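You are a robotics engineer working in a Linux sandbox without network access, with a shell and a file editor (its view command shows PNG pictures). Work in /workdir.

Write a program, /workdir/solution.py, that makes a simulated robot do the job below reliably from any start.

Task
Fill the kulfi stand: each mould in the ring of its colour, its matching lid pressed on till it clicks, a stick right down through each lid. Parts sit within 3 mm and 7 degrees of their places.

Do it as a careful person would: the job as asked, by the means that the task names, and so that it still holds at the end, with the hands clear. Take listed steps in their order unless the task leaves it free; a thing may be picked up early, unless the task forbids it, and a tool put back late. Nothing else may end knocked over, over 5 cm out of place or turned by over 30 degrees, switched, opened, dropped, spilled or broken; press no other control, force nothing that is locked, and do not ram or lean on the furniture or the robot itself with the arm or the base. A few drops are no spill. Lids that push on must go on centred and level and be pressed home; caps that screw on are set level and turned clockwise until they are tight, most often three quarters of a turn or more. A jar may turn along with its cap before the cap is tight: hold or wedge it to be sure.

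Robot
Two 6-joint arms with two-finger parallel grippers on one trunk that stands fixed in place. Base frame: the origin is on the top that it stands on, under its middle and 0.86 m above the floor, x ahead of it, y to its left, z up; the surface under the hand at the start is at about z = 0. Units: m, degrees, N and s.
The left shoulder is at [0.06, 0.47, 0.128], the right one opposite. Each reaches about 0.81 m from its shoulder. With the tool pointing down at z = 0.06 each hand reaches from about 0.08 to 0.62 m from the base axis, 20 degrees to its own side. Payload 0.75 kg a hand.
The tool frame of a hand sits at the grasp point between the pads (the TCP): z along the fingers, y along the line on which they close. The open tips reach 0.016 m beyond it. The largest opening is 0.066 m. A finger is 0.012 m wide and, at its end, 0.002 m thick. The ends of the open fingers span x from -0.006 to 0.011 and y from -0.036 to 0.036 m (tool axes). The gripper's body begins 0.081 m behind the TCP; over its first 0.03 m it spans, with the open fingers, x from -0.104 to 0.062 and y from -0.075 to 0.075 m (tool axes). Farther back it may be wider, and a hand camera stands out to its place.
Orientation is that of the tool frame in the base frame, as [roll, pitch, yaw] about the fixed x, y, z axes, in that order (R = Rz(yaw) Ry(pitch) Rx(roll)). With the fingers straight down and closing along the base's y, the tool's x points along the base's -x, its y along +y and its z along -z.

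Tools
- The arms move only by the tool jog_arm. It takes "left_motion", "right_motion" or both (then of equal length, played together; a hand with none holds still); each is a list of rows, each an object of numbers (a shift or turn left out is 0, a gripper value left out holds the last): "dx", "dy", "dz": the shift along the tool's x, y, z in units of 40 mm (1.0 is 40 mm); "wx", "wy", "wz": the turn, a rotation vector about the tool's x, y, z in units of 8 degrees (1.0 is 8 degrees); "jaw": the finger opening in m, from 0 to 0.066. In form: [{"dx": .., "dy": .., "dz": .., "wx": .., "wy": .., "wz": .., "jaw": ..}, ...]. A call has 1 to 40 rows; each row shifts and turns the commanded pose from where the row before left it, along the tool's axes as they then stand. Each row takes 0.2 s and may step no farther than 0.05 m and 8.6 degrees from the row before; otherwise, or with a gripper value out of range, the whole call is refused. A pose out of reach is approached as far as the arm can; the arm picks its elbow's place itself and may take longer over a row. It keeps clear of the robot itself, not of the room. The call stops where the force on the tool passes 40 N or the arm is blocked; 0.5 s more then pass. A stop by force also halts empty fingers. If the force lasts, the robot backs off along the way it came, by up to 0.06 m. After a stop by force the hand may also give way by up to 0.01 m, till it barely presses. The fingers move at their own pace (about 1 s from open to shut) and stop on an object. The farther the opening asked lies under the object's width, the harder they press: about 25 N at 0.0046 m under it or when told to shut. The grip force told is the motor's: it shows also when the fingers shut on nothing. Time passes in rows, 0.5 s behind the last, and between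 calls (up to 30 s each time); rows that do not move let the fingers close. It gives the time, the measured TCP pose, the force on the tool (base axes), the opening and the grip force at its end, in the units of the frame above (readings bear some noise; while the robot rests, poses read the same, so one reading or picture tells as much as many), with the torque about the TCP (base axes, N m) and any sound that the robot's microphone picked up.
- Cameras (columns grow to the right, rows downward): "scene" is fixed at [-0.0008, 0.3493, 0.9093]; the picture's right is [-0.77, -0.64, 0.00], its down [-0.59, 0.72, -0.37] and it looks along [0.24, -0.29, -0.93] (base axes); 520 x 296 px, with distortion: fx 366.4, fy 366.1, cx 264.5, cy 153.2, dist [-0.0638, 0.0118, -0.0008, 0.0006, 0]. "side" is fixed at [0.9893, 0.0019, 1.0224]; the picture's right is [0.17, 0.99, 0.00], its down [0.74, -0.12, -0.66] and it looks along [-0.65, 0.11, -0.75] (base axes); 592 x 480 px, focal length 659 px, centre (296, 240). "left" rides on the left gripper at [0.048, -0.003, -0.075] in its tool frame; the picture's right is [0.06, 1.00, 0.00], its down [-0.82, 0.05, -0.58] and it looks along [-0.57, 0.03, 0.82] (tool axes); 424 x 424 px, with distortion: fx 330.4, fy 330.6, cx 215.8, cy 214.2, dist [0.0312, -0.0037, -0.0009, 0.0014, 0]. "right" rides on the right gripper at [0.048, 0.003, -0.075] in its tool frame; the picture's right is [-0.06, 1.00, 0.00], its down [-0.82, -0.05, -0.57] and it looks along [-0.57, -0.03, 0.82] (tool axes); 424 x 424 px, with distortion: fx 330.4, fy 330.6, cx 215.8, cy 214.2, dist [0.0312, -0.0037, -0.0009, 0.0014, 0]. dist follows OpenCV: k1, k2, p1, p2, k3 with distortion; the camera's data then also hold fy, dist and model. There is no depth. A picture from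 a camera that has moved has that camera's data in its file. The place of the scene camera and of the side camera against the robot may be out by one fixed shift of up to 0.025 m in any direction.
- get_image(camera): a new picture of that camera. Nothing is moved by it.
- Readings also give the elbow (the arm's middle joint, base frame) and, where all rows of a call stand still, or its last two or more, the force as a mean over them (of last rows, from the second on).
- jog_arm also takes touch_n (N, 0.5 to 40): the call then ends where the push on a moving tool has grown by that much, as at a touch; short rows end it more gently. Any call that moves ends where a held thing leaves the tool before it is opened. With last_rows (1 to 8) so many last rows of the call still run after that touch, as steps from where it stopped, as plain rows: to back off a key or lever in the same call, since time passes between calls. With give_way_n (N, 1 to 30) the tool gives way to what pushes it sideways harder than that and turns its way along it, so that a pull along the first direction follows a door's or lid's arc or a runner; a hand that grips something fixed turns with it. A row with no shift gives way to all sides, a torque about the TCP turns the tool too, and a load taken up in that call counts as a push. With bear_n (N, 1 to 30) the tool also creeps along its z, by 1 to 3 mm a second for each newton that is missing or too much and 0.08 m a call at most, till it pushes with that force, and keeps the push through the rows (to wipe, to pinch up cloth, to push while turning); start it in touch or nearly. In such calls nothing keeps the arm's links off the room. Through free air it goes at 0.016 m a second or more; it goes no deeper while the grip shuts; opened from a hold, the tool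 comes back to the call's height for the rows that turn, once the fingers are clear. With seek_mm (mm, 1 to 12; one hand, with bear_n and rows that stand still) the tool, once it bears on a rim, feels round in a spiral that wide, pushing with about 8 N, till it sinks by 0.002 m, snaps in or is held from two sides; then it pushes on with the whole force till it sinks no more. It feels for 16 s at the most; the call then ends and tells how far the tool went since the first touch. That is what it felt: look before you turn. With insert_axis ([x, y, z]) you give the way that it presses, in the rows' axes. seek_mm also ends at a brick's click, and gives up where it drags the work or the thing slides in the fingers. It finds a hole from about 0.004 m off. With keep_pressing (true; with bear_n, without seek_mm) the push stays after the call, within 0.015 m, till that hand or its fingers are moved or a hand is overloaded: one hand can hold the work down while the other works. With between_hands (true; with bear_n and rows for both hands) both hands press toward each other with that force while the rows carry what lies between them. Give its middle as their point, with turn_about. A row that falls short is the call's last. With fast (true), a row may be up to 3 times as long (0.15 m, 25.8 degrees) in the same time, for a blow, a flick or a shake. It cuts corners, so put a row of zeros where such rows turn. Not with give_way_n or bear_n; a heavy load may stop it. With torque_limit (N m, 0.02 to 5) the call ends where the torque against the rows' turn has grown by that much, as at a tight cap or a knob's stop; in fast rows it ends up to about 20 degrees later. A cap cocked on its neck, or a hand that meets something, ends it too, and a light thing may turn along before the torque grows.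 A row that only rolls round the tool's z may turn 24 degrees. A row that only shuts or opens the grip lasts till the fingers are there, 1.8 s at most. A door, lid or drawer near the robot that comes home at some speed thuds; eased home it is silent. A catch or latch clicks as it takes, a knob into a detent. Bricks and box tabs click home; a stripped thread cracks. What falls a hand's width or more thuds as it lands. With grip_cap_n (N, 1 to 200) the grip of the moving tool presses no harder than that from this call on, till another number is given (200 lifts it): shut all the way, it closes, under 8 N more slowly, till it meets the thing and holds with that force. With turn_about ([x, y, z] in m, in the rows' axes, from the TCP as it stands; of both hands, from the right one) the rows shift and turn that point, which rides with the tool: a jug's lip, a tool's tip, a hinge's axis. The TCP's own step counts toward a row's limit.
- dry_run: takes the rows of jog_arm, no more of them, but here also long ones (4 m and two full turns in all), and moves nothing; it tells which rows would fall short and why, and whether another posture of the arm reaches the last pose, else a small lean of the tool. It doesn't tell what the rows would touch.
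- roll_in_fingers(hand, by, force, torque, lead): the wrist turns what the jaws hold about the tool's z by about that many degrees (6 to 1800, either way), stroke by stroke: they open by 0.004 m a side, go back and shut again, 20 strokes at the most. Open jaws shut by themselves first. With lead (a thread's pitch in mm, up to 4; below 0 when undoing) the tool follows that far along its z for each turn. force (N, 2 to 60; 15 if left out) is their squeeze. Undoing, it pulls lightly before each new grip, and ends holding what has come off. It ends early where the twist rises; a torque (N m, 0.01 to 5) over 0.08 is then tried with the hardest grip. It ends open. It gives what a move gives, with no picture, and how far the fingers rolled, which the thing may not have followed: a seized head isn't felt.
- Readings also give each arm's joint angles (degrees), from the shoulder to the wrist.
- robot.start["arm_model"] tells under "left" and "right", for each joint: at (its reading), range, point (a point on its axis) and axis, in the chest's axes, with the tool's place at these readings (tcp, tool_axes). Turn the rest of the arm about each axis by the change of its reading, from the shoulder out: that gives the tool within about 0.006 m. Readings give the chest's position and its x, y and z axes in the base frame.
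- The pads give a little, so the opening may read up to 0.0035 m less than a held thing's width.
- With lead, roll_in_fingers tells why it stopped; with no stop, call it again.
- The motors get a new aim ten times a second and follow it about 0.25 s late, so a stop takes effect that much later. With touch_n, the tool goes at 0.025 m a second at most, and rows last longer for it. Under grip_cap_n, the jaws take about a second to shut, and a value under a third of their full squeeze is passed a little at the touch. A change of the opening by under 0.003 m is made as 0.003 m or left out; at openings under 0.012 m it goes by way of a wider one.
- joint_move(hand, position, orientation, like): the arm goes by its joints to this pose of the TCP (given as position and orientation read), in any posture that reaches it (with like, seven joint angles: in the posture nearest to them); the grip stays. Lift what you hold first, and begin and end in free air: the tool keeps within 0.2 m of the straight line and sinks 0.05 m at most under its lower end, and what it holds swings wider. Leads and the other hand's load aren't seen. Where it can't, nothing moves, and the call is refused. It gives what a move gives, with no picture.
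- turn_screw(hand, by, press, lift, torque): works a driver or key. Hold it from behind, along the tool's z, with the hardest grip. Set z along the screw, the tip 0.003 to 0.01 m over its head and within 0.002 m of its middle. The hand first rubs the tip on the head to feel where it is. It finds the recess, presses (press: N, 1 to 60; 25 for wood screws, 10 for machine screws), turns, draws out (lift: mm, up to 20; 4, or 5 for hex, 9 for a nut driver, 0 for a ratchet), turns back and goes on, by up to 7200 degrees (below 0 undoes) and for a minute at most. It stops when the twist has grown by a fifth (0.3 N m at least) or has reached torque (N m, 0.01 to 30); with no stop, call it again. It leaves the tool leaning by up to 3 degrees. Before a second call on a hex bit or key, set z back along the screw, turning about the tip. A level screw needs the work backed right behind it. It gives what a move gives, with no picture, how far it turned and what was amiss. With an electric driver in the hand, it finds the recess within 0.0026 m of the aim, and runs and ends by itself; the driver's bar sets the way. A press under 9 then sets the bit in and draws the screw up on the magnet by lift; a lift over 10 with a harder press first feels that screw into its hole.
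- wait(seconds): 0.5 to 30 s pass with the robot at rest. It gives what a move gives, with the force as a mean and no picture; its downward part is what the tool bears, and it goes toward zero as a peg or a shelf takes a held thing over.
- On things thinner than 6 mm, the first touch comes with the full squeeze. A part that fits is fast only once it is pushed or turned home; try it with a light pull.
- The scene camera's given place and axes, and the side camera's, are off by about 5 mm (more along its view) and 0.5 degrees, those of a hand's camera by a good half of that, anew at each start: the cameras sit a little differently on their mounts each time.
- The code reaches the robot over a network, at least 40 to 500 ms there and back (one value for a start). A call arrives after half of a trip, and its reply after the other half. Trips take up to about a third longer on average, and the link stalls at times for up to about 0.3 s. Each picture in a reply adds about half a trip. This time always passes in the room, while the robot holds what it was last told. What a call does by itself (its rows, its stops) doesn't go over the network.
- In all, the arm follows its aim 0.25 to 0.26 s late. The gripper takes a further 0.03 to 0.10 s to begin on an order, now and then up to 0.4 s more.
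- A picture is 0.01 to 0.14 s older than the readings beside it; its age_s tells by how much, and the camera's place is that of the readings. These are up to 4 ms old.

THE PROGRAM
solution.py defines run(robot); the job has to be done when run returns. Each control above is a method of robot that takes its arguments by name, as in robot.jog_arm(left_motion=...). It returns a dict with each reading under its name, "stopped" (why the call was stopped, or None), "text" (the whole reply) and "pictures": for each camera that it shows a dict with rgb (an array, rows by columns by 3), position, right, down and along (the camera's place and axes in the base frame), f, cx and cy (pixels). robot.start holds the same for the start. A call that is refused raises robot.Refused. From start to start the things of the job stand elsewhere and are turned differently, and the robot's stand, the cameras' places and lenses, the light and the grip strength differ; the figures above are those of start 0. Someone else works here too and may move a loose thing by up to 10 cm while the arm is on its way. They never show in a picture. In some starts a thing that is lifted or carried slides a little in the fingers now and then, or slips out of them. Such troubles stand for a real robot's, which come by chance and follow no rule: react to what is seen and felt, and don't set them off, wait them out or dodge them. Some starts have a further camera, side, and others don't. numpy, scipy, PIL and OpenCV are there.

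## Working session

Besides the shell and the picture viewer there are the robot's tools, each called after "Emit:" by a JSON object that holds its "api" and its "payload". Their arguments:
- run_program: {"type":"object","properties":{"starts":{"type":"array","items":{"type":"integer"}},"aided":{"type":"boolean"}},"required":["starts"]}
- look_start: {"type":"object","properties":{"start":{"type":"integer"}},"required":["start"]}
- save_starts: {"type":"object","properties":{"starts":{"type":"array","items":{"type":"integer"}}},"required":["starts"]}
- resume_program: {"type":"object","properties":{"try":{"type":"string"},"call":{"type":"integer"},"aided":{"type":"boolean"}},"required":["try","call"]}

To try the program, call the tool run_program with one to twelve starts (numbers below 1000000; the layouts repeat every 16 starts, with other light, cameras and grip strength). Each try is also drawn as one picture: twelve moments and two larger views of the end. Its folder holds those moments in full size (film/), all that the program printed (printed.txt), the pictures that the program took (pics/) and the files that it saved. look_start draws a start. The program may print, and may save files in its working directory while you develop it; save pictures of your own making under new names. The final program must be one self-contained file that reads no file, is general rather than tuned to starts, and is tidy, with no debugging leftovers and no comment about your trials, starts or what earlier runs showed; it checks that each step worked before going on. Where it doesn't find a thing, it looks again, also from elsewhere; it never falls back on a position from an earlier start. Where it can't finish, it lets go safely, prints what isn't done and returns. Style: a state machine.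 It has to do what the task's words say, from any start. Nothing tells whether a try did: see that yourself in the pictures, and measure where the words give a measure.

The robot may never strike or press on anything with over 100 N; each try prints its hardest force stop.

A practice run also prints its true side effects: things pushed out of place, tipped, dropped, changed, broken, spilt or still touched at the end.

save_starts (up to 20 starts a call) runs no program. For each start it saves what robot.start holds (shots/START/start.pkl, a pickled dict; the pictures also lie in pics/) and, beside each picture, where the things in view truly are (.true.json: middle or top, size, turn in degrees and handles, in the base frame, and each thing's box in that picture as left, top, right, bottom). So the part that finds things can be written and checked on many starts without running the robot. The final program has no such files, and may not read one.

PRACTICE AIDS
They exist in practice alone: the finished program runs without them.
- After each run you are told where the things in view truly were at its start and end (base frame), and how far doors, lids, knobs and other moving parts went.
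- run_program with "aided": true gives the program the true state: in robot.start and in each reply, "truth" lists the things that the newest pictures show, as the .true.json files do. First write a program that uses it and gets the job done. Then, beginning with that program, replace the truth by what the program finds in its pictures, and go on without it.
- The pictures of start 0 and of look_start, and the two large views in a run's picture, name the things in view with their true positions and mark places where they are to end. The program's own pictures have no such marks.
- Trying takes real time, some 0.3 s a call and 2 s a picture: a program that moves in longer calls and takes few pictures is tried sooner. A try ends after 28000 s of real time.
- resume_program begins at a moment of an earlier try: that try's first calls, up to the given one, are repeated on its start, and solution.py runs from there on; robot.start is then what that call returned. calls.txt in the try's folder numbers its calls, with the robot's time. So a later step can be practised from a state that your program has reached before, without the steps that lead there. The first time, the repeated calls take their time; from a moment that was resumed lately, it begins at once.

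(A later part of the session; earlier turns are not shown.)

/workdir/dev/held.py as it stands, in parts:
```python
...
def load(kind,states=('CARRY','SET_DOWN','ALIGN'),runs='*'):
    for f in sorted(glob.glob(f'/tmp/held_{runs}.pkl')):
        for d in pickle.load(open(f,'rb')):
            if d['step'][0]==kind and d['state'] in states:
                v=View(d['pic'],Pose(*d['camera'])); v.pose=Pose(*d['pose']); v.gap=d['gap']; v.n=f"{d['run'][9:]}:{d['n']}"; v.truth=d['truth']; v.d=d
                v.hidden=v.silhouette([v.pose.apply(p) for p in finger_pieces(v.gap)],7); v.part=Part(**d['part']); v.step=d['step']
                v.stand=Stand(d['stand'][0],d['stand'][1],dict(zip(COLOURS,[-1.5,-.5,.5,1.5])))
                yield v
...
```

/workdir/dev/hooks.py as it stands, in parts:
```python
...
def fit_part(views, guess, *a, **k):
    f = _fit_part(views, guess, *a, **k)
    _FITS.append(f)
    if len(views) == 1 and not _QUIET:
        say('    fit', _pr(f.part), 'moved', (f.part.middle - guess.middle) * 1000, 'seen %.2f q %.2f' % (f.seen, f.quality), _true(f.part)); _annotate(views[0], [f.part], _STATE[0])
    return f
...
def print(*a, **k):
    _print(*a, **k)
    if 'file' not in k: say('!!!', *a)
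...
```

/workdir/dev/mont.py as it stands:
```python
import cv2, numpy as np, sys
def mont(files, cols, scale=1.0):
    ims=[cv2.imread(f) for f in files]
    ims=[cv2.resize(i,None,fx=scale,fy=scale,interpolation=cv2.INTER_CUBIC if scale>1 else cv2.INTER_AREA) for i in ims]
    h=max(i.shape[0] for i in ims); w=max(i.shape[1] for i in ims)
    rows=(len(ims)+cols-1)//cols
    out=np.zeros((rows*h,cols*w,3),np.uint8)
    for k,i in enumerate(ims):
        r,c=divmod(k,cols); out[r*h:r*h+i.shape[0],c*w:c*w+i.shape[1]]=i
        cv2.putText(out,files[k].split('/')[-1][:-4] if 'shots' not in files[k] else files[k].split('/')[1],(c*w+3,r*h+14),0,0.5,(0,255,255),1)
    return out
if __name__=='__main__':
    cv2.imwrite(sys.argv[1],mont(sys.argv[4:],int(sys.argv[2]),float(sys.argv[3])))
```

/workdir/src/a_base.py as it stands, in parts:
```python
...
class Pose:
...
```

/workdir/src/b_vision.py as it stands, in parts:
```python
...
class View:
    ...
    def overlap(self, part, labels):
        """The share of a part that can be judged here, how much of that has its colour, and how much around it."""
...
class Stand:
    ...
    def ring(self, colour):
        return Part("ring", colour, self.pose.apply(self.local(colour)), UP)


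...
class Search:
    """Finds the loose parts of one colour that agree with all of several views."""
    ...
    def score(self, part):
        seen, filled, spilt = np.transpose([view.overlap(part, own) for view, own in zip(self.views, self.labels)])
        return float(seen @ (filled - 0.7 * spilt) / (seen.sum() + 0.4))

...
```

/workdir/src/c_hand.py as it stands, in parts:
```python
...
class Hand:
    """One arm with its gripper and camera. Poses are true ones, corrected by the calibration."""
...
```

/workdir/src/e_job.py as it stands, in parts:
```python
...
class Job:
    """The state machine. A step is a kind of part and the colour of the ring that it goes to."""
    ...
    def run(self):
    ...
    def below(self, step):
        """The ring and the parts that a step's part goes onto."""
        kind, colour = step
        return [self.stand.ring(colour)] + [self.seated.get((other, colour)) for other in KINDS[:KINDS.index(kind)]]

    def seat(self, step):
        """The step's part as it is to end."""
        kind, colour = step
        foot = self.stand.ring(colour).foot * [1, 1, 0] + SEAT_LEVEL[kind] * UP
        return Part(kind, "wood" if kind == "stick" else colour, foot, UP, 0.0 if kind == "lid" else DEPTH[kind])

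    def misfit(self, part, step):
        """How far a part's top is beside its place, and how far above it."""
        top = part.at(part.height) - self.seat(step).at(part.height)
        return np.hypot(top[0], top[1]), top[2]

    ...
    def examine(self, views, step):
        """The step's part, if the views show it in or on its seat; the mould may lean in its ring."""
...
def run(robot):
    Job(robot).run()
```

```bash
cd /workdir && grep -n -E "ENTER|!!!" runs/017_start1/log.txt | head -30; awk '/ENTER \(.mould., .green/{c++} c==1' runs/017_start1/log.txt | head -50 | cut -c1-230
```

```text
50: 30   70 ENTER ('mould', 'red') 1
83: 52  100 ENTER ('mould', 'yellow') 1
116: 74  130 ENTER ('mould', 'green') 1
124: 79  135 !!! enter: the green mould has been pushed aside
133: 84  144 ENTER ('mould', 'green') 1
141: 89  149 !!! enter: the green mould has been pushed aside
194:127  226 ENTER ('mould', 'green') 2
227:149  257 ENTER ('mould', 'blue') 1
237:156  266 !!! enter: the blue mould has been pushed aside
246:161  274 ENTER ('mould', 'blue') 1
254:166  280 !!! enter: the blue mould has been pushed aside
306:204  358 ENTER ('mould', 'blue') 2
314:209  363 !!! enter: the blue mould has been pushed aside
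323:214  371 ENTER ('mould', 'blue') 2
331:219  376 !!! enter: the blue mould has been pushed aside
337:222  382 ENTER ('mould', 'blue') 2
372:246  419 ENTER ('lid', 'red') 1
415:275  462 ENTER ('lid', 'yellow') 1
461:307  505 ENTER ('lid', 'green') 1
503:337  564 ENTER ('lid', 'blue') 1
553:372  620 ENTER ('stick', 'red') 1
589:396  662 ENTER ('stick', 'yellow') 1
623:418  696 ENTER ('stick', 'green') 1
657:440  727 ENTER ('stick', 'blue') 1
698:488  837 !!! The stand is filled.
 74  130 ENTER ('mould', 'green') 1
 75  132      mv 3 [312.7 155.2 137.7] hd -60 ln 0 lead [-0.8 -1.8 -0.3] F [-0.4 -0.7  1.6] gap 38.9 q 
 76  132     held green mould mid [311.6 157.4 104.5] ax [ 0.   0.  57.3] lean -0.4 slid [-0.2 -0.   2.4] seen 0.29 q 1.00 n3 | err [ 0.5 -0.7 -0.5] tilt 0/0
 77  133      mv 3 [312.1 154.3 128.9] hd -60 ln 0 lead [-0.2 -0.9  1.5] F [ 0.3 -0.8  1.9] gap 38.9 q 
 77  133     settled: miss [-0.5 -0.3 -0.3]
 78  135      mv 6 [312.2 154.2 106.9] hd -60 ln 0 lead [ 0.3 -0.4  2.5] F [-0.4 -0.1  2.4] gap 38.9 q 
 78  135     lowered: miss [-0.3 -0.6 -1.3] F [-0.4 -0.1  2.4]
 79  135     held green mould mid [313.2 152.9  74.8] ax [-6.6 10.6 55.9] lean 12.3 slid [ 1.9 -0.   1.8] seen 0.31 q 0.82 n27 | err [ 3.2 -3.2  0.8] tilt 13/0
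 79  135 !!! enter: the green mould has been pushed aside
 79  135 RECOVER ('mould', 'green') 1
 79  135 CARRY ('mould', 'green') 1
 80  138      mv 4 [311.9 153.8 138.2] hd -60 ln 0 lead [ 2.  -2.5 15.3] F [ 0.  -0.2 -3.5] gap 38.9 q 
 81  140      mv 6 [315.8 152.6 149.4] hd -46 ln -12 lead [ 1.7 -1.5  5.3] F [-2.5  4.  -1.3] gap 38.9 q 
 82  140     held green mould mid [308.8 160.1 117.7] ax [ 10.3 -10.1  55.5] lean -2.5 slid [-0.7 -0.   2.1] seen 0.33 q 0.92 n27 | err [-0.3 -0.  -0.3] tilt 15/12
 82  140 CARRY ('mould', 'green') 1
 83  144      mv 6 [312.7 156.2 151. ] hd -55 ln 2 lead [-0.9 -1.1 10.8] F [ 3.7 -3.3  0.5] gap 38.9 q 
 84  144     held green mould mid [311.  157.  117.5] ax [-1.2  1.4 57.3] lean -0.6 slid [-0.4 -0.   2.4] seen 0.33 q 0.98 n3 | err [-0.  -0.1 -0.5] tilt 2/2
```

```bash
cd /workdir && python3 dev/mont.py /tmp/m.png 2 0.75 runs/017_start1/a076_enter.jpg runs/017_start1/a079_enter.jpg runs/017_start1/a156_enter.jpg runs/017_start1/a035_enter.jpg; ls runs/017_start1 | grep enter | head; grep -h "held" runs/017_start{0,1,4,7}/log.txt | grep mould | awk '{print}' | grep -E "n(9|27) " | cut -c1-200 | head -40
```

```text
a032_enter.jpg
a035_enter.jpg
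a054_enter.jpg
a057_enter.jpg
a076_enter.jpg
a079_enter.jpg
a086_enter.jpg
a089_enter.jpg
a129_enter.jpg
a132_enter.jpg
 57  112     held green mould mid [319.8 169.6  74.2] ax [-4.6  5.2 56.9] lean 8.5 slid [0.7 0.6 0.8] seen 0.28 q 1.00 n27 | err [ 3.4 -2.1  0.2] tilt 7/2
 60  117     held green mould mid [321.  169.2 114.6] ax [ 0.2 -1.3 57.3] lean 7.1 slid [-1.7  0.6  2.8] seen 0.33 q 0.95 n9 | err [ 3.6 -3.5 -2.4] tilt 1/8
 62  119     held green mould mid [317.8 174.1 105.5] ax [ 3.4 -4.7 57. ] lean 1.8 slid [-0.7  0.5  1.1] seen 0.28 q 0.86 n27 | err [ 1.4 -0.6 -0.5] tilt 6/7
 69  126     held green mould mid [322.  167.3  75.1] ax [-7.   8.1 56.3] lean 13.0 slid [1.3 0.5 0.5] seen 0.28 q 0.93 n27 | err [ 3.6 -3.4  0.1] tilt 11/2
 72  131     held green mould mid [318.1 172.9 117.8] ax [ 5.6 -9.2 56.3] lean 1.8 slid [-0.9  0.5  1.2] seen 0.30 q 0.85 n27 | err [ 1.7 -0.8 -0.2] tilt 11/12
112  220     held green mould mid [322.2 168.5  76.5] ax [-7.6  8.  56.2] lean 13.0 slid [1.  0.6 0.9] seen 0.30 q 0.92 n27 | err [ 3.8 -3.2  0.5] tilt 11/2
115  225     held green mould mid [317.  174.3 116.8] ax [  6.6 -12.2  55.6] lean -1.2 slid [-1.3  0.6  1.4] seen 0.30 q 0.90 n27 | err [ 0.6  0.7 -0.2] tilt 14/13
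122  233     held green mould mid [319.  169.5  75.6] ax [-4.2  5.7 56.9] lean 8.3 slid [0.6 0.5 0.9] seen 0.29 q 0.90 n27 | err [ 2.6 -2.2  0.6] tilt 7/1
125  238     held green mould mid [316.7 172.4 116.6] ax [ 6.2 -6.8 56.6] lean -1.2 slid [-1.5  0.5  1.5] seen 0.30 q 0.88 n27 | err [ 0.3 -0.2 -0.4] tilt 9/8
167  321     held blue mould mid [320.8 102.6  74. ] ax [-3.2  6.2 56.9] lean 8.3 slid [0.6 0.4 1.3] seen 0.29 q 0.97 n9 | err [ 2.6 -3.1 -0. ] tilt 7/1
177  331     held blue mould mid [319.5 101.8  74.9] ax [-3.5  6.9 56.8] lean 8.6 slid [0.5 0.5 1.3] seen 0.28 q 1.00 n9 | err [ 2.3 -2.8 -0.1] tilt 8/1
220  420     held blue mould mid [320.6 102.5  74.1] ax [-1.8  4.  57.1] lean 5.1 slid [-0.1  0.5  1.2] seen 0.28 q 0.96 n27 | err [ 1.4 -2.2  0.1] tilt 4/1
 35   75     held red mould mid [315.2 292.5  75.2] ax [-3.3  2.1 57.2] lean 4.7 slid [ 0.6 -0.   1.8] seen 0.27 q 1.00 n27 | err [ 2.  -0.6  0.2] tilt 4/1
 57  105     held yellow mould mid [313.5 225.   75.2] ax [-1.6  2.9 57.2] lean 4.3 slid [ 0.2 -0.1  1.7] seen 0.28 q 0.96 n27 | err [ 0.9 -1.1  0.2] tilt 3/1
 79  135     held green mould mid [313.2 152.9  74.8] ax [-6.6 10.6 55.9] lean 12.3 slid [ 1.9 -0.   1.8] seen 0.31 q 0.82 n27 | err [ 3.2 -3.2  0.8] tilt 13/0
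 82  140     held green mould mid [308.8 160.1 117.7] ax [ 10.3 -10.1  55.5] lean -2.5 slid [-0.7 -0.   2.1] seen 0.33 q 0.92 n27 | err [-0.3 -0.  -0.3] tilt 15/12
 89  149     held green mould mid [312.3 156.   75.5] ax [-4.1  5.6 56.9] lean 7.9 slid [1.2 0.  2. ] seen 0.29 q 0.91 n27 | err [ 2.2 -2.1 -0.5] tilt 7/1
132  231     held green mould mid [311.5 156.8  74.3] ax [-0.3 -0.7 57.3] lean 1.3 slid [-0.1  0.   2. ] seen 0.28 q 0.91 n27 | err [ 0.4 -1.3 -0.7] tilt 1/2
151  259     held blue mould mid [310.5  89.8 102.2] ax [-0.1 -0.5 57.3] lean 0.4 slid [-0.6  0.2  2.1] seen 0.30 q 0.92 n27 | err [ 0.9 -0.4 -1.8] tilt 0/1
156  266     held blue mould mid [311.4  85.1  76. ] ax [-5.6 11.1 55.9] lean 12.7 slid [1.3 0.1 1.7] seen 0.30 q 0.87 n27 | err [ 2.9 -4.  -1. ] tilt 13/1
166  280     held blue mould mid [311.4  85.1  74.1] ax [-6.3 11.  55.9] lean 13.2 slid [ 1.  -0.1  1.9] seen 0.29 q 0.93 n27 | err [ 2.9 -5.1 -0.9] tilt 13/1
209  363     held blue mould mid [312.   85.6  75.1] ax [-6.  10.7 56. ] lean 13.2 slid [ 0.8 -0.1  1.4] seen 0.30 q 0.90 n27 | err [ 2.4 -4.5 -0.9] tilt 12/2
219  376     held blue mould mid [310.3  87.1  75.4] ax [-4.6  7.5 56.6] lean 9.0 slid [ 0.3 -0.1  1.6] seen 0.28 q 0.96 n27 | err [ 1.8 -3.1 -0.6] tilt 9/1
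224  384     held blue mould mid [309.7  88.7 103.3] ax [-0.6  0.  57.3] lean 4.2 slid [-1.1 -0.2  2.5] seen 0.30 q 0.92 n27 | err [ 2.1 -2.5 -1.7] tilt 1/5
229  392     held blue mould mid [309.1  88.   75.7] ax [-3.1  3.2 57.1] lean 8.7 slid [ 0.2 -0.4  1.3] seen 0.28 q 0.96 n27 | err [ 1.6 -2.1 -1.3] tilt 4/3
 35   79     held red mould mid [330.7 304.3  74.3] ax [-0.7  0.5 57.3] lean 2.4 slid [-0.2  0.2  1.4] seen 0.27 q 1.00 n27 | err [ 1.5 -0.7  0.3] tilt 1/2
 57  112     held yellow mould mid [330.7 236.3  74.9] ax [-0.5  1.9 57.3] lean 4.9 slid [0.2 0.3 1.2] seen 0.27 q 1.00 n27 | err [ 1.1 -1.7 -0.1] tilt 2/3
 76  142     held green mould mid [331.8 168.8 103.9] ax [-0.1  1.  57.3] lean 4.8 slid [-0.1  0.5  1.6] seen 0.29 q 0.93 n27 | err [ 1.9 -2.2 -0.1] tilt 1/4
 79  147     held green mould mid [331.  170.4  75.3] ax [ 1.6 -2.3 57.2] lean 2.1 slid [-0.2  0.5  1. ] seen 0.27 q 1.00 n27 | err [0.1 0.4 0.3] tilt 3/3
101  181     held blue mould mid [333.1 100.2  75. ] ax [-2.1  4.2 57.1] lean 7.7 slid [0.9 0.4 1.2] seen 0.28 q 0.96 n27 | err [ 1.9 -2.8 -0. ] tilt 5/3
 35   90     held green mould mid [314.3 113.3  74.2] ax [-5.   4.8 56.9] lean 8.5 slid [0.8 0.2 1.2] seen 0.28 q 1.00 n9 | err [ 2.5 -1.8  0.2] tilt 7/2
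 45  103     held green mould mid [314.2 114.1  73.5] ax [-5.1  5.  56.8] lean 8.5 slid [0.8 0.2 1.2] seen 0.28 q 1.00 n27 | err [ 2.4 -2.   0.5] tilt 7/2
 50  111     held green mould mid [311.2 115.8 104.3] ax [ 4.1 -3.7 57. ] lean -1.2 slid [-1.3  0.   1.6] seen 0.28 q 0.98 n27 | err [ 0.4 -0.3 -0.7] tilt 6/4
 90  204     held green mould mid [312.2 113.2  74.5] ax [-3.   2.8 57.2] lean 5.3 slid [0.1 0.1 1.2] seen 0.28 q 1.00 n27 | err [ 1.4 -1.8 -0.5] tilt 4/2
112  241     held blue mould mid [313.1  43.6  75. ] ax [-3.3  5.8 56.9] lean 7.9 slid [0.7 0.2 1.1] seen 0.28 q 0.96 n27 | err [ 1.6 -2.4  0. ] tilt 7/2
122  257     held blue mould mid [313.3  45.3  74.8] ax [-2.1  3.5 57.2] lean 4.9 slid [0.1 0.1 1.2] seen 0.28 q 1.00 n27 | err [ 1.8 -1.8 -0.2] tilt 4/1
140  299     held red mould mid [317.3 251.2 115.4] ax [-3.7 -1.6 57.2] lean 56.1 slid [-1.2 -0.1  1.8] seen 0.45 q 0.88 n27 | err [ 1.9  1.2 -0.6] tilt 4/1
162  344     held yellow mould mid [216.9  95.6  50.2] ax [-26.7 -49.9   8.9] lean -116.8 slid [-2.4  2.3  2.3] seen 0.66 q 0.92 n27 | err [-0.9 -3.8 -1.8] tilt 81/83
```

View /tmp/m.png

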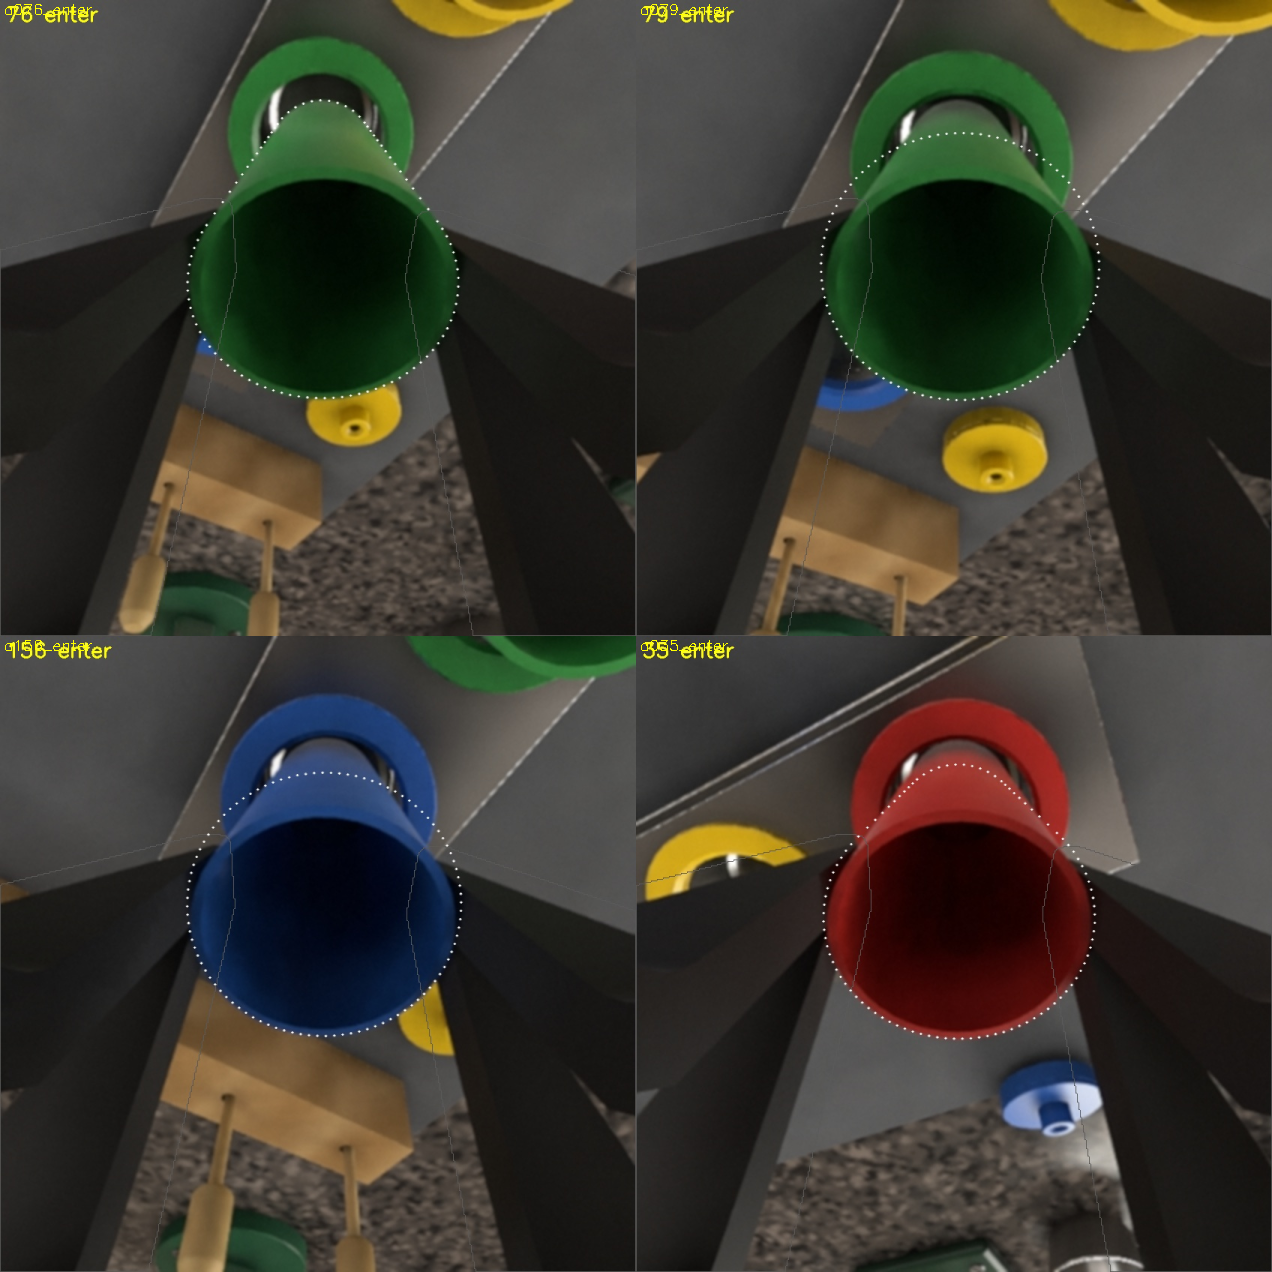

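```bash
cd /workdir && awk '/APPROACH \(.stick., .green/{c++} c==1' runs/017_start0/log.txt | grep -v "^.\{13\}mv" | head -70 | cut -c1-210
```

```text
494  910 APPROACH ('stick', 'green') 1
495  916      mv 25 [296.2 -18.4 177. ] hd -61 ln 5 lead [ 0.1 -0.9  6.9] F [-3.2  5.7 -3.2] gap 65.8 q [64, 37, 45, 2, 93, 5]
496  916    # dry_run {'every row is in reach': ''}
497  916     still True [100.   92.7  61.2]
497  916     fit stick mid [298.4 -19.8  60.6] ax [ 0.7  0.9 57.3] moved [0.  0.8 0.1] seen 1.00 q 0.64 | err [ 0.8 -0.3 -1.4] tilt 1/1
497  916 TAKE ('stick', 'green') 1
498  918      mv 4 [299.4 -17.8 134.2] hd -61 ln 5 lead [ 0.9 -0.8 20.6] F [ 3.9 -9.   1.3] gap 65.8 q 
499  918     still True [100.  100.   59.1]
500  920      mv 2 [299.5 -19.2 122.2] hd -61 ln 5 lead [ 1.3 -0.6  7.5] F [-1.5  0.6  0.1] gap 35.7 q 
501  922      mv 5 [299.5 -21.7 108.3] hd -62 ln 6 lead [ 0.3 -0.7  1.5] F [-0.3  0.6  1.5] gap 35.7 q 
501  922     lowered: miss [-0.7 -0.4  0.5] F [-0.3  0.6  1.5]
502  923      mv 1 [299.7 -21.3 106.7] hd -62 ln 5 lead [-0.2 -1.2  3.3] F [-0.5  2.6  2.1] gap 12.7 q 
502  923 CARRY ('stick', 'green') 1
503  925      mv 7 [298.9 -22.5 161.2] hd -62 ln 5 lead [ 0.9 -0.9  6.9] F [-2.5  6.7 -1.8] gap 12.7 q 
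504  929      mv 17 [323.1 170.9 234.2] hd -45 ln 5 lead [-1.9  0.2  7.6] F [ 3.3 -3.4  2.1] gap 12.7 q [49, 4, 84, 2, 86, 6]
505  929     held stick mid [321.1 173.2 189.6] ax [ 0.9 -0.  57.3] lean -5.5 slid [ 0.1  0.6 -1.6] seen 0.61 q 1.00 n3 | err [ 0.7 -0.5  0.6] tilt 1/1
505  929     fit green lid mid [320.1 170.3  95.5] ax [ 0.2 -0.3 57.3] moved [ 0.2 -0.2  0. ] seen 0.51 q 1.00 | err [ 0.6 -0.4  0.5] tilt 0/0
505  929 ENTER ('stick', 'green') 1
506  931      mv 4 [321.2 169.1 216.4] hd -45 ln 5 lead [-1.2 -0.3  8.8] F [ 2.9 -2.9  1.4] gap 12.7 q 
507  931     held stick mid [319.7 171.1 171.6] ax [-0.  -0.1 57.3] lean -5.5 slid [ 0.1  0.6 -1.6] seen 0.59 q 1.00 n3 | err [ 0.3 -0.6  0.6] tilt 0/0
508  932      mv 2 [320.4 168.3 209.8] hd -45 ln 6 lead [ 1.  -1.  -0.7] F [ 1.4 -0.7  3. ] gap 12.7 q 
508  932     settled: miss [-0.9  0.3  1.8]
509  934      mv 7 [321.3 167.9 186.4] hd -45 ln 6 lead [0.9 0.1 1.7] F [ 0.5 -0.8  1.2] gap 12.7 q 
509  934     lowered: miss [-0.1 -0.1 -0.6] F [ 0.5 -0.8  1.2]
510  934     held stick mid [320.  170.3 142. ] ax [ 0.1 -0.3 57.3] lean -5.9 slid [ 0.1  0.6 -1.5] seen 0.50 q 1.00 n3 | err [0.5 0.5 1. ] tilt 0/0
510  934 SET_DOWN ('stick', 'green') 1
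511  939      mv 18 [322.8 166.8 124.7] hd -45 ln 6 lead [-0.4  1.  -0.1] F [ 1.1 -1.1  8.9] gap 12.7 q [49, 7, 101, 1, 65, 6]
511  939     lowered: miss [ 1.3 -1.2  1.2] F [ 1.1 -1.1  8.9]
512  940      mv 1 [322.7 166.9 125. ] hd -45 ln 6 lead [ 1.6 -1.9  7.6] F [-2.7  1.8 -0.3] gap 12.7 q 
513  941      mv 1 [323.1 166.5 125.1] hd -45 ln 6 lead [ 1.2 -1.5  7.5] F [ 0.6 -1.   0.8] gap 35.8 q 
514  942      mv 4 [321.1 167.1 163.1] hd -45 ln 6 lead [-0.3 -0.2 16.4] F [-0.1  0.1 -2.5] gap 35.8 q 
514  942 CHECK ('stick', 'green') 1
515  944      mv 7 [283.1 208.9 199. ] hd -45 ln 9 lead [-0.3  1.2  7. ] F [ 3.  -3.6  1.3] gap 65.8 q 
516  944     fit stick mid [318.8 171.4  84.4] ax [-0.9  1.  57.3] moved [-0.7  0.7 -1.6] seen 1.00 q 1.00 | err [-0.7  1.7  4.4] tilt 1/0
516  944 SURVEY ('stick', 'green') 1
517  947      mv 13 [246.1 207.6 258.9] hd -0 ln -9 lead [-0.7 -2.3  4.9] F [-1.2  2.6 -2.6] gap 65.8 q [51, -4, 89, 9, 99, 53]
519  951      mv 11 [303.1 274.7 269. ] hd 60 ln -21 lead [-2.4 -0.7  6.7] F [ 3.3 -1.9  1.1] gap 65.8 q [26, -10, 95, 22, 95, 89]
521  956      mv 22 [164.9 393.  269.5] hd -30 ln -23 lead [-1.4  1.2  3. ] F [ 2.6 -1.   1.7] gap 65.8 q [34, -28, 112, 4, 119, 6]
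523  959      mv 10 [132.8 441.3 258.9] hd -50 ln -9 lead [-1.2  0.7  0.5] F [ 1.2 -0.4  1.5] gap 65.8 q [29, -48, 122, -1, 113, -20]
525  964      mv 23 [400.  398.8 270.9] hd -90 ln -23 lead [2.4 1.7 4.4] F [-3.7  1.5 -2.3] gap 65.8 q [24, 2, 82, -20, 104, -68]
527  968      mv 16 [333.6 120.8 269.5] hd -150 ln -23 lead [ 1.1 -3.3  6.7] F [-2.5  4.7 -1.6] gap 65.8 q [62, 17, 63, -22, 100, -91]
529  972      mv 19 [162.4 226.3 259.1] hd -90 ln -9 lead [-2.1  3.   4.9] F [ 2.  -3.8  1.1] gap 65.8 q [70, -13, 98, -1, 102, -19]
531  975      mv 10 [323.2 194.4 257.1] hd -90 ln -7 lead [2.3 0.7 4.1] F [-2.8  2.8 -1.7] gap 65.8 q [49, 8, 75, -3, 101, -41]
533  978      mv 11 [294.6 183.3 254.1] hd -55 ln -7 lead [-2.5  2.2 11.7] F [ 4.4 -4.4  1.8] gap 65.8 q [51, 7, 77, 1, 102, -2]
534  978   loose stick mid [238.5 -22.   61.4] ax [-0.1  0.1 57.3] | err [ 0.9 -0.8 -0.6] tilt 0/1
534  978   seated bm:0.7/-0.3/0 rm:1.0/+0.4/1 ym:0.8/+0.0/1 gm:0.9/-0.0/0 rl:1.6/+0.1/1 yl:1.1/+0.6/0 bl:1.0/+0.4/0 gl:1.0/+0.9/1 ys:0.6/+1.0/1 rs:1.2/+0.7/1 cpu 11.7
```

```bash
cd /workdir && python3 dev/mont.py /tmp/m.png 3 0.55 runs/017_start0/a516_check.jpg runs/017_start0/a518_survey.jpg runs/017_start0/a520_survey.jpg runs/017_start0/a528_survey.jpg runs/017_start0/a532_survey.jpg runs/017_start0/a534_survey.jpg; grep -E '^ *[0-9]+ +[0-9]+ +(APPROACH|SURVEY|seated|loose|!!!)' runs/017_start0/log.txt | awk '$1>=534' | cut -c1-200 | head -40
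```

```text
534  978   loose stick mid [238.5 -22.   61.4] ax [-0.1  0.1 57.3] | err [ 0.9 -0.8 -0.6] tilt 0/1
534  978   seated bm:0.7/-0.3/0 rm:1.0/+0.4/1 ym:0.8/+0.0/1 gm:0.9/-0.0/0 rl:1.6/+0.1/1 yl:1.1/+0.6/0 bl:1.0/+0.4/0 gl:1.0/+0.9/1 ys:0.6/+1.0/1 rs:1.2/+0.7/1 cpu 11.7
534  978 APPROACH ('stick', 'green') 2
549 1011 !!! enter: the stick does not go in
554 1015 !!! enter: the stick has turned in the fingers
562 1026 !!! enter: the stick does not go in
571 1036 !!! enter: the stick does not go in
572 1036 !!! carry: there is no place to leave the stick
572 1036 !!! carry: there is no place to leave the stick
572 1036 !!! carry: there is no place to leave the stick
572 1036 !!! carry: there is no place to leave the stick
572 1036 !!! carry: there is no place to leave the stick
572 1036 !!! carry: there is no place to leave the stick
572 1036 !!! carry: there is no place to leave the stick
572 1036 !!! carry: there is no place to leave the stick
575 1047 SURVEY ('stick', 'green') 2
593 1084   loose stick mid [324.9 176.7  81.4] ax [11.8 12.1 54.7] | err [-0.5 -0.   0.4] tilt 17/16
593 1084   loose stick mid [ 88.8 359.1   8.7] ax [-57.2   3.3   2.3] | err [ 0.5 -0.   3.7] tilt 88/87
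593 1084   seated bm:0.7/-0.3/0 rm:1.0/+0.4/1 ym:0.8/+0.0/1 gm:0.9/-0.0/0 rl:1.6/+0.1/1 yl:1.1/+0.6/0 gl:9.0/+1.0/0 bl:1.0/+0.3/0 ys:0.4/+0.9/0 rs:1.0/+0.7/1 cpu 8.8
593 1084 APPROACH ('stick', 'blue') 1
617 1132 APPROACH ('stick', 'green') 3
617 1132 !!! approach: the stick cannot be reached
620 1137 SURVEY ('stick', 'green') 3
638 1168   loose stick mid [ 88.3 359.1   7.5] ax [-57.1   3.6   3.3] | err [ 0.  -0.   2.5] tilt 87/87
638 1168   seated bm:0.7/-0.3/0 rm:1.0/+0.4/1 ym:0.8/+0.0/1 gm:0.9/-0.0/0 rl:1.6/+0.1/1 yl:1.1/+0.6/0 bl:1.0/+0.3/0 bs:0.2/+1.1/0 gl:1.2/+0.3/0 ys:0.6/+1.1/1 rs:1.2/+0.8/1 cpu 9.7
638 1168 APPROACH ('stick', 'green') 4
638 1168 !!! approach: the stick cannot be reached
641 1183 SURVEY ('stick', 'green') 4
659 1218   loose stick mid [ 88.7 359.    7.7] ax [-57.    3.7   4.2] | err [ 0.4 -0.1  2.7] tilt 86/87
659 1218   seated bm:0.7/-0.3/0 rm:1.0/+0.4/1 ym:0.8/+0.0/1 gm:0.9/-0.0/0 rl:1.6/+0.1/1 yl:1.1/+0.6/0 bl:0.7/+0.8/1 gl:1.2/+0.5/0 ys:0.3/+1.1/0 rs:1.2/+0.6/1 cpu 12.3
659 1218 APPROACH ('stick', 'blue') 2
659 1218 !!! approach: the stick cannot be reached
662 1236 SURVEY ('stick', 'blue') 2
680 1272   loose stick mid [ 88.5 358.9   6.9] ax [-57.1   3.6   3.7] | err [ 0.2 -0.2  1.9] tilt 86/87
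680 1272   seated bm:0.7/-0.3/0 rm:1.0/+0.4/1 ym:0.8/+0.0/1 gm:0.9/-0.0/0 rl:1.6/+0.1/1 yl:1.1/+0.6/0 bl:0.7/+0.8/1 bs:0.2/+0.8/0 gl:1.3/+0.5/0 ys:0.5/+0.8/1 rs:1.2/+0.6/1 cpu 9.8
680 1272 APPROACH ('stick', 'green') 5
680 1272 !!! approach: the stick cannot be reached
683 1287 SURVEY ('stick', 'green') 5
701 1319   loose stick mid [ 88.4 359.2   7.6] ax [-57.1   3.7   3.3] | err [0.1 0.1 2.6] tilt 87/87
701 1319   seated bm:0.7/-0.3/0 rm:1.0/+0.4/1 ym:0.8/+0.0/1 gm:0.9/-0.0/0 rl:1.6/+0.1/1 yl:1.1/+0.6/0 bl:0.7/+0.8/1 bs:0.4/+0.8/0 gl:1.2/+0.0/0 ys:0.6/+0.8/0 rs:1.3/+0.5/1 cpu 10.6
```

View /tmp/m.png

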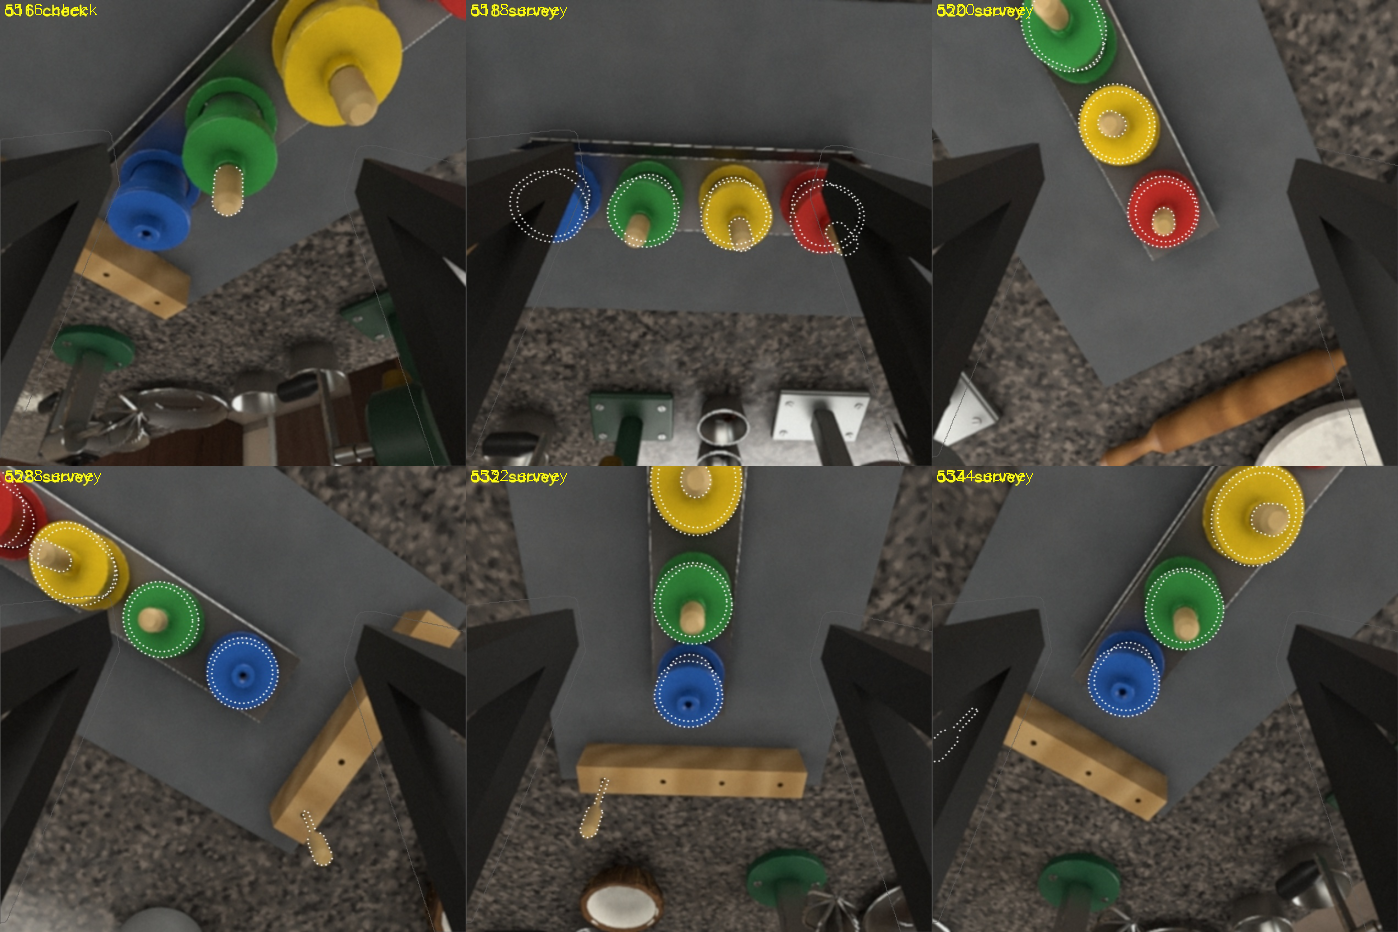

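```bash
cd /workdir && cat dev/replay.py; cat build.sh; cat dev/t_end.py
```

```text
from exp import *
class Replay:
    """Feeds the tour pictures of a logged run to a fresh Job."""
    class Refused(Exception): pass
def tour(run, first=0):
    log=pickle.load(open(f'/workdir/runs/{run}/log.pkl','rb'))
    R=Replay(); R.start=log[0][2]; J=Job(R)
    J.hand=H=Hand(R,'left'); views=[]; truth={}
    y0=None
    pics=[]
    for n,k,r in log[1:]:
        if 'left_position' in r: H.take(r)
        if n=='get_image' and k['camera']=='left':
            R.get_image=lambda camera,r=r: r
            pics.append((H.look(),r))
            if len(pics)==len(TOUR): break
    for v,r in pics:
        for t in r.get('truth',[]): truth[t['name'] if t['name']!='kulfi stick' else 'stick %.2f'%t['centre'][0]]=t
    y0=round([t for n,t in truth.items() if n.startswith('stick')][0]['centre'][1]+.224,2)
    J.stand=Stand(np.array([0.32,y0,RING_TOP]),90,dict(zip(COLOURS,[-1.5,-.5,.5,1.5]))); J.area=Area(J.stand); J.calibration=Calibration(H,J.stand)
    views=[v for v,r in pics]
    for v in views: J.calibration.add(v)
    for v in views: v.camera=H.camera_at(v.joints)
    J.area=Area(J.stand); J.off=np.append(J.stand.centre[:2]-[0.32,y0],0)
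    return J,views,truth,log
def true_of(J,truth,p):
    name={'mould':f'{p.colour} kulfi mould','lid':f'{p.colour} mould lid','stick':'kulfi stick'}[p.kind]
    ts=[t for t in truth.values() if t['name']==name]
    if not ts: return ''
    t=min(ts,key=lambda t:np.linalg.norm(t['centre']-p.middle))
    return f"err {(p.middle-J.off-t['centre'])*1000} tilt {p.tilt:.0f}/{t['tilt']}"
def all_views(run):
    """Every hand picture of a run with the calibration of its first tour: {call: (view, pose, truth list, gap)}"""
    J,views,truth,log=tour(run); H=J.hand; R=J.robot; out={}
    for i,(n,k,r) in enumerate(log):
        if i and 'left_position' in r: H.take(r)
        if n=='get_image' and k['camera']=='left':
            R.get_image=lambda camera,r=r: r
            v=H.look(); v.n=i; v.pose=H.pose; v.truth={t['name']+(' %.3f %.3f'%tuple(t['centre'][:2]) if 'stick' in t['name'] else ''):t for t in r.get('truth',[])}; v.gap=H.gap; out[i]=v
    return J,out,log
def crop(v,parts,c,half=45,s=4,marks=()):
    q=v.project(c); x0,y0=np.int32(q)-half
    M=np.array([[s,0,-s*x0+ (s-1)/2],[0,s,-s*y0+(s-1)/2]],float)
    im=cv2.warpAffine(v.rgb[...,::-1].astype(np.uint8),M,(2*half*s,)*2,flags=cv2.INTER_CUBIC)
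    dot=lambda u,col: cv2.circle(im,tuple(np.round((M@np.append(u,1))*8).astype(int).tolist()),8,col,-1,cv2.LINE_AA,3)
    for p,col in parts:
        for u in v.project(v.outline(p)[0])[::2]: dot(u,col)
    for pts,col in marks:
        for u in v.project(pts): dot(u,col)
    cv2.putText(im,str(getattr(v,'n','')),(4,16),0,0.5,(0,255,255),1)
    return im
def sheet(tiles,cols,name='/tmp/m.png'):
    tiles=list(tiles)
    while len(tiles)%cols: tiles.append(tiles[0]*0)
    cv2.imwrite(name,np.vstack([np.hstack(tiles[i:i+cols]) for i in range(0,len(tiles),cols)]))
#!/bin/sh
# build.sh [dev]  -> solution.py
cd /workdir && python3 - "$1" <<'P'
import sys,glob
text="\n\n\n".join(open(f).read().strip("\n") for f in sorted(glob.glob("src/*.py")))+"\n"
if sys.argv[1]=="dev": text+=open("dev/hooks.py").read()
open("solution.py","w").write(text); compile(text,"solution.py","exec"); print(len(text.splitlines()),"lines")
P
"""Final truth of each run: offsets (mm) from the ideal seat and tilt."""
import sys,pickle,glob,numpy as np
C=('blue','green','yellow','red')
for pat in sys.argv[1:]:
  for d in sorted(glob.glob(f'/workdir/runs/{pat}*'),key=lambda d:int(d.split('start')[1])):
    log=pickle.load(open(d+'/log.pkl','rb')); T={}; sticks=[]
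    y0=[round(t['centre'][1]+.224,2) for n,k,r in log[:30] for t in r.get('truth',[]) if t['name']=='kulfi stick']
    if not y0: continue
    y0=y0[0]
    for n,k,r in log[-24:]:
        for t in r.get('truth',[]):
            if t['name']=='kulfi stick':
                i=round((t['centre'][1]-y0)/.068+1.5)
                if 0<=i<4 and abs(t['centre'][0]-.32)<.02: T[C[i]+' stick']=t
            else: T[t['name']]=t
    out=[]
    for i,c in enumerate(C):
        s=[]
        for name,z in ((f'{c} kulfi mould',.055),(f'{c} mould lid',.095),(f'{c} stick',.08)):
            t=T.get(name)
            if t is None: s.append('-'); continue
            e=(np.array(t['centre'])-[.32,y0+.068*(i-1.5),z])*1000; s.append('%.0f/%+.0f/%d'%(np.hypot(*e[:2]),e[2],t['tilt']))
        out.append(c[0]+' '+' '.join(s))
    print(d.split('_')[-1],' | '.join(out))
```

```bash
cd /workdir/dev && cat exp.py | head -20; cat > rerun.py <<'E'
"""Re-run a Job on the logged replies of a run, up to a call; gives the Job."""
from exp import *
class Stop(BaseException): pass
class Mock:
    class Refused(Exception): pass
    def __init__(s, log, upto): s.log, s.i, s.upto, s.start = log, 0, upto, log[0][2]
    def __getattr__(s, n):
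        def call(**k):
            s.i += 1
            if s.i > s.upto or s.i >= len(s.log): raise Stop
            if s.log[s.i][0] != n: print('diverged at', s.i, n, s.log[s.i][0]); raise Stop
            return s.log[s.i][2]
        return call
def rerun(run, upto):
    log = pickle.load(open(f'/workdir/runs/{run}/log.pkl', 'rb')); M = Mock(log, upto); J = Job(M); V = {}
    look = Hand.look
    def l(h):
        v = look(h); v.n = M.i; v.pose = h.pose; v.truth = log[M.i][2].get('truth', []); V[M.i] = v; return v
    Hand.look = l
    try: J.run()
    except Stop: pass
    Hand.look = look
    return J, V, log
E
cat > t1.py <<'E'
from rerun import *
from replay import crop, sheet
J,V,log=rerun('017_start0',534)
views=[V[i] for i in range(518,535,2)]
step=('stick','green'); seat=J.seat(step); ring,*under=J.below(step)
search=Search(views,'wood',[ring]+under[1:],J.area)
print(search.score(seat),[np.round(v.overlap(seat,l),2).tolist() for v,l in zip(views,search.labels)])
fit=fit_part(views,seat,(.001,.001,.003),3,(12,8,5,3,2),[],Pose(ring.foot,np.eye(3))); print(fit.quality,fit.seen,J.misfit(fit.part,step),search.score(fit.part))
print(J.examine(views,step))
pickle.dump((V,),open('/tmp/v.pkl','wb'))
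E
time python3 t1.py
```

```text
import sys, pickle, time
for f in ('a_base','b_vision','c_hand','d_plan','e_job'): exec(compile(open(f'/workdir/src/{f}.py').read(),f,'exec'),globals())
np.set_printoptions(linewidth=220,suppress=True,precision=2)
class Rec:
    def __init__(s,robot): s.r=robot; s.start=robot.start; s.Refused=robot.Refused; s.log=[('start',{},robot.start)]; s.f=open('log.txt','w')
    def __getattr__(s,n):
        def call(**k):
            r=getattr(s.r,n)(**k); s.log.append((n,k,r))
            ex={a:b for a,b in r.items() if not a.startswith(('left_','right_','chest','clock','text','truth','pictures','left joints','right joints','taken')) and b is not None}
            if ex: s.say('   #',len(s.log)-1,n,ex)
            return r
        return call
    def say(s,*a): print(*a,file=s.f); s.f.flush()
    def save(s): pickle.dump(s.log,open('log.pkl','wb'))
def setup(robot):
    rb=Rec(robot); H=Hand(rb,'left'); O=Hand(rb,'right')
    if O.pose.p[1]>-0.3:
        O.line(O.pose.shifted([0,0,0.06])); O.line(Pose(np.array([0.33,-0.35,0.28]),aim(0)))
    st=[t for t in robot.start['truth'] if t['name']=='kulfi stick'][0]['centre'][1]+0.2243
    S=Stand(np.array([0.325,st+0.01,RING_TOP]),90,dict(zip(COLOURS,[-1.5,-.5,.5,1.5]))); C=Calibration(H,S)
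enter: the green mould has been pushed aside
enter: the green mould has turned in the fingers
enter: the green mould has been pushed aside
enter: the green mould has been pushed aside
enter: the green mould has been pushed aside
enter: the blue mould has been pushed aside
enter: the blue mould has been pushed aside
0.23755132281665794 [[0.0, 0.0, 0.0], [0.0, 0.0, 0.0], [0.0, 0.0, 0.0], [0.14, 0.93, 0.0], [0.0, 0.0, 0.0], [0.0, 0.0, 0.0], [0.0, 0.0, 0.0], [0.0, 0.0, 0.0], [0.0, 0.0, 0.0]]
0.9695652173913043 0.559610705596107 (np.float64(0.001288108434664608), np.float64(-4.590002258780812e-05)) 0.23255462540421282
None
real	3m13.:00s
user	3m9.051s
sys	0m2.951s
```

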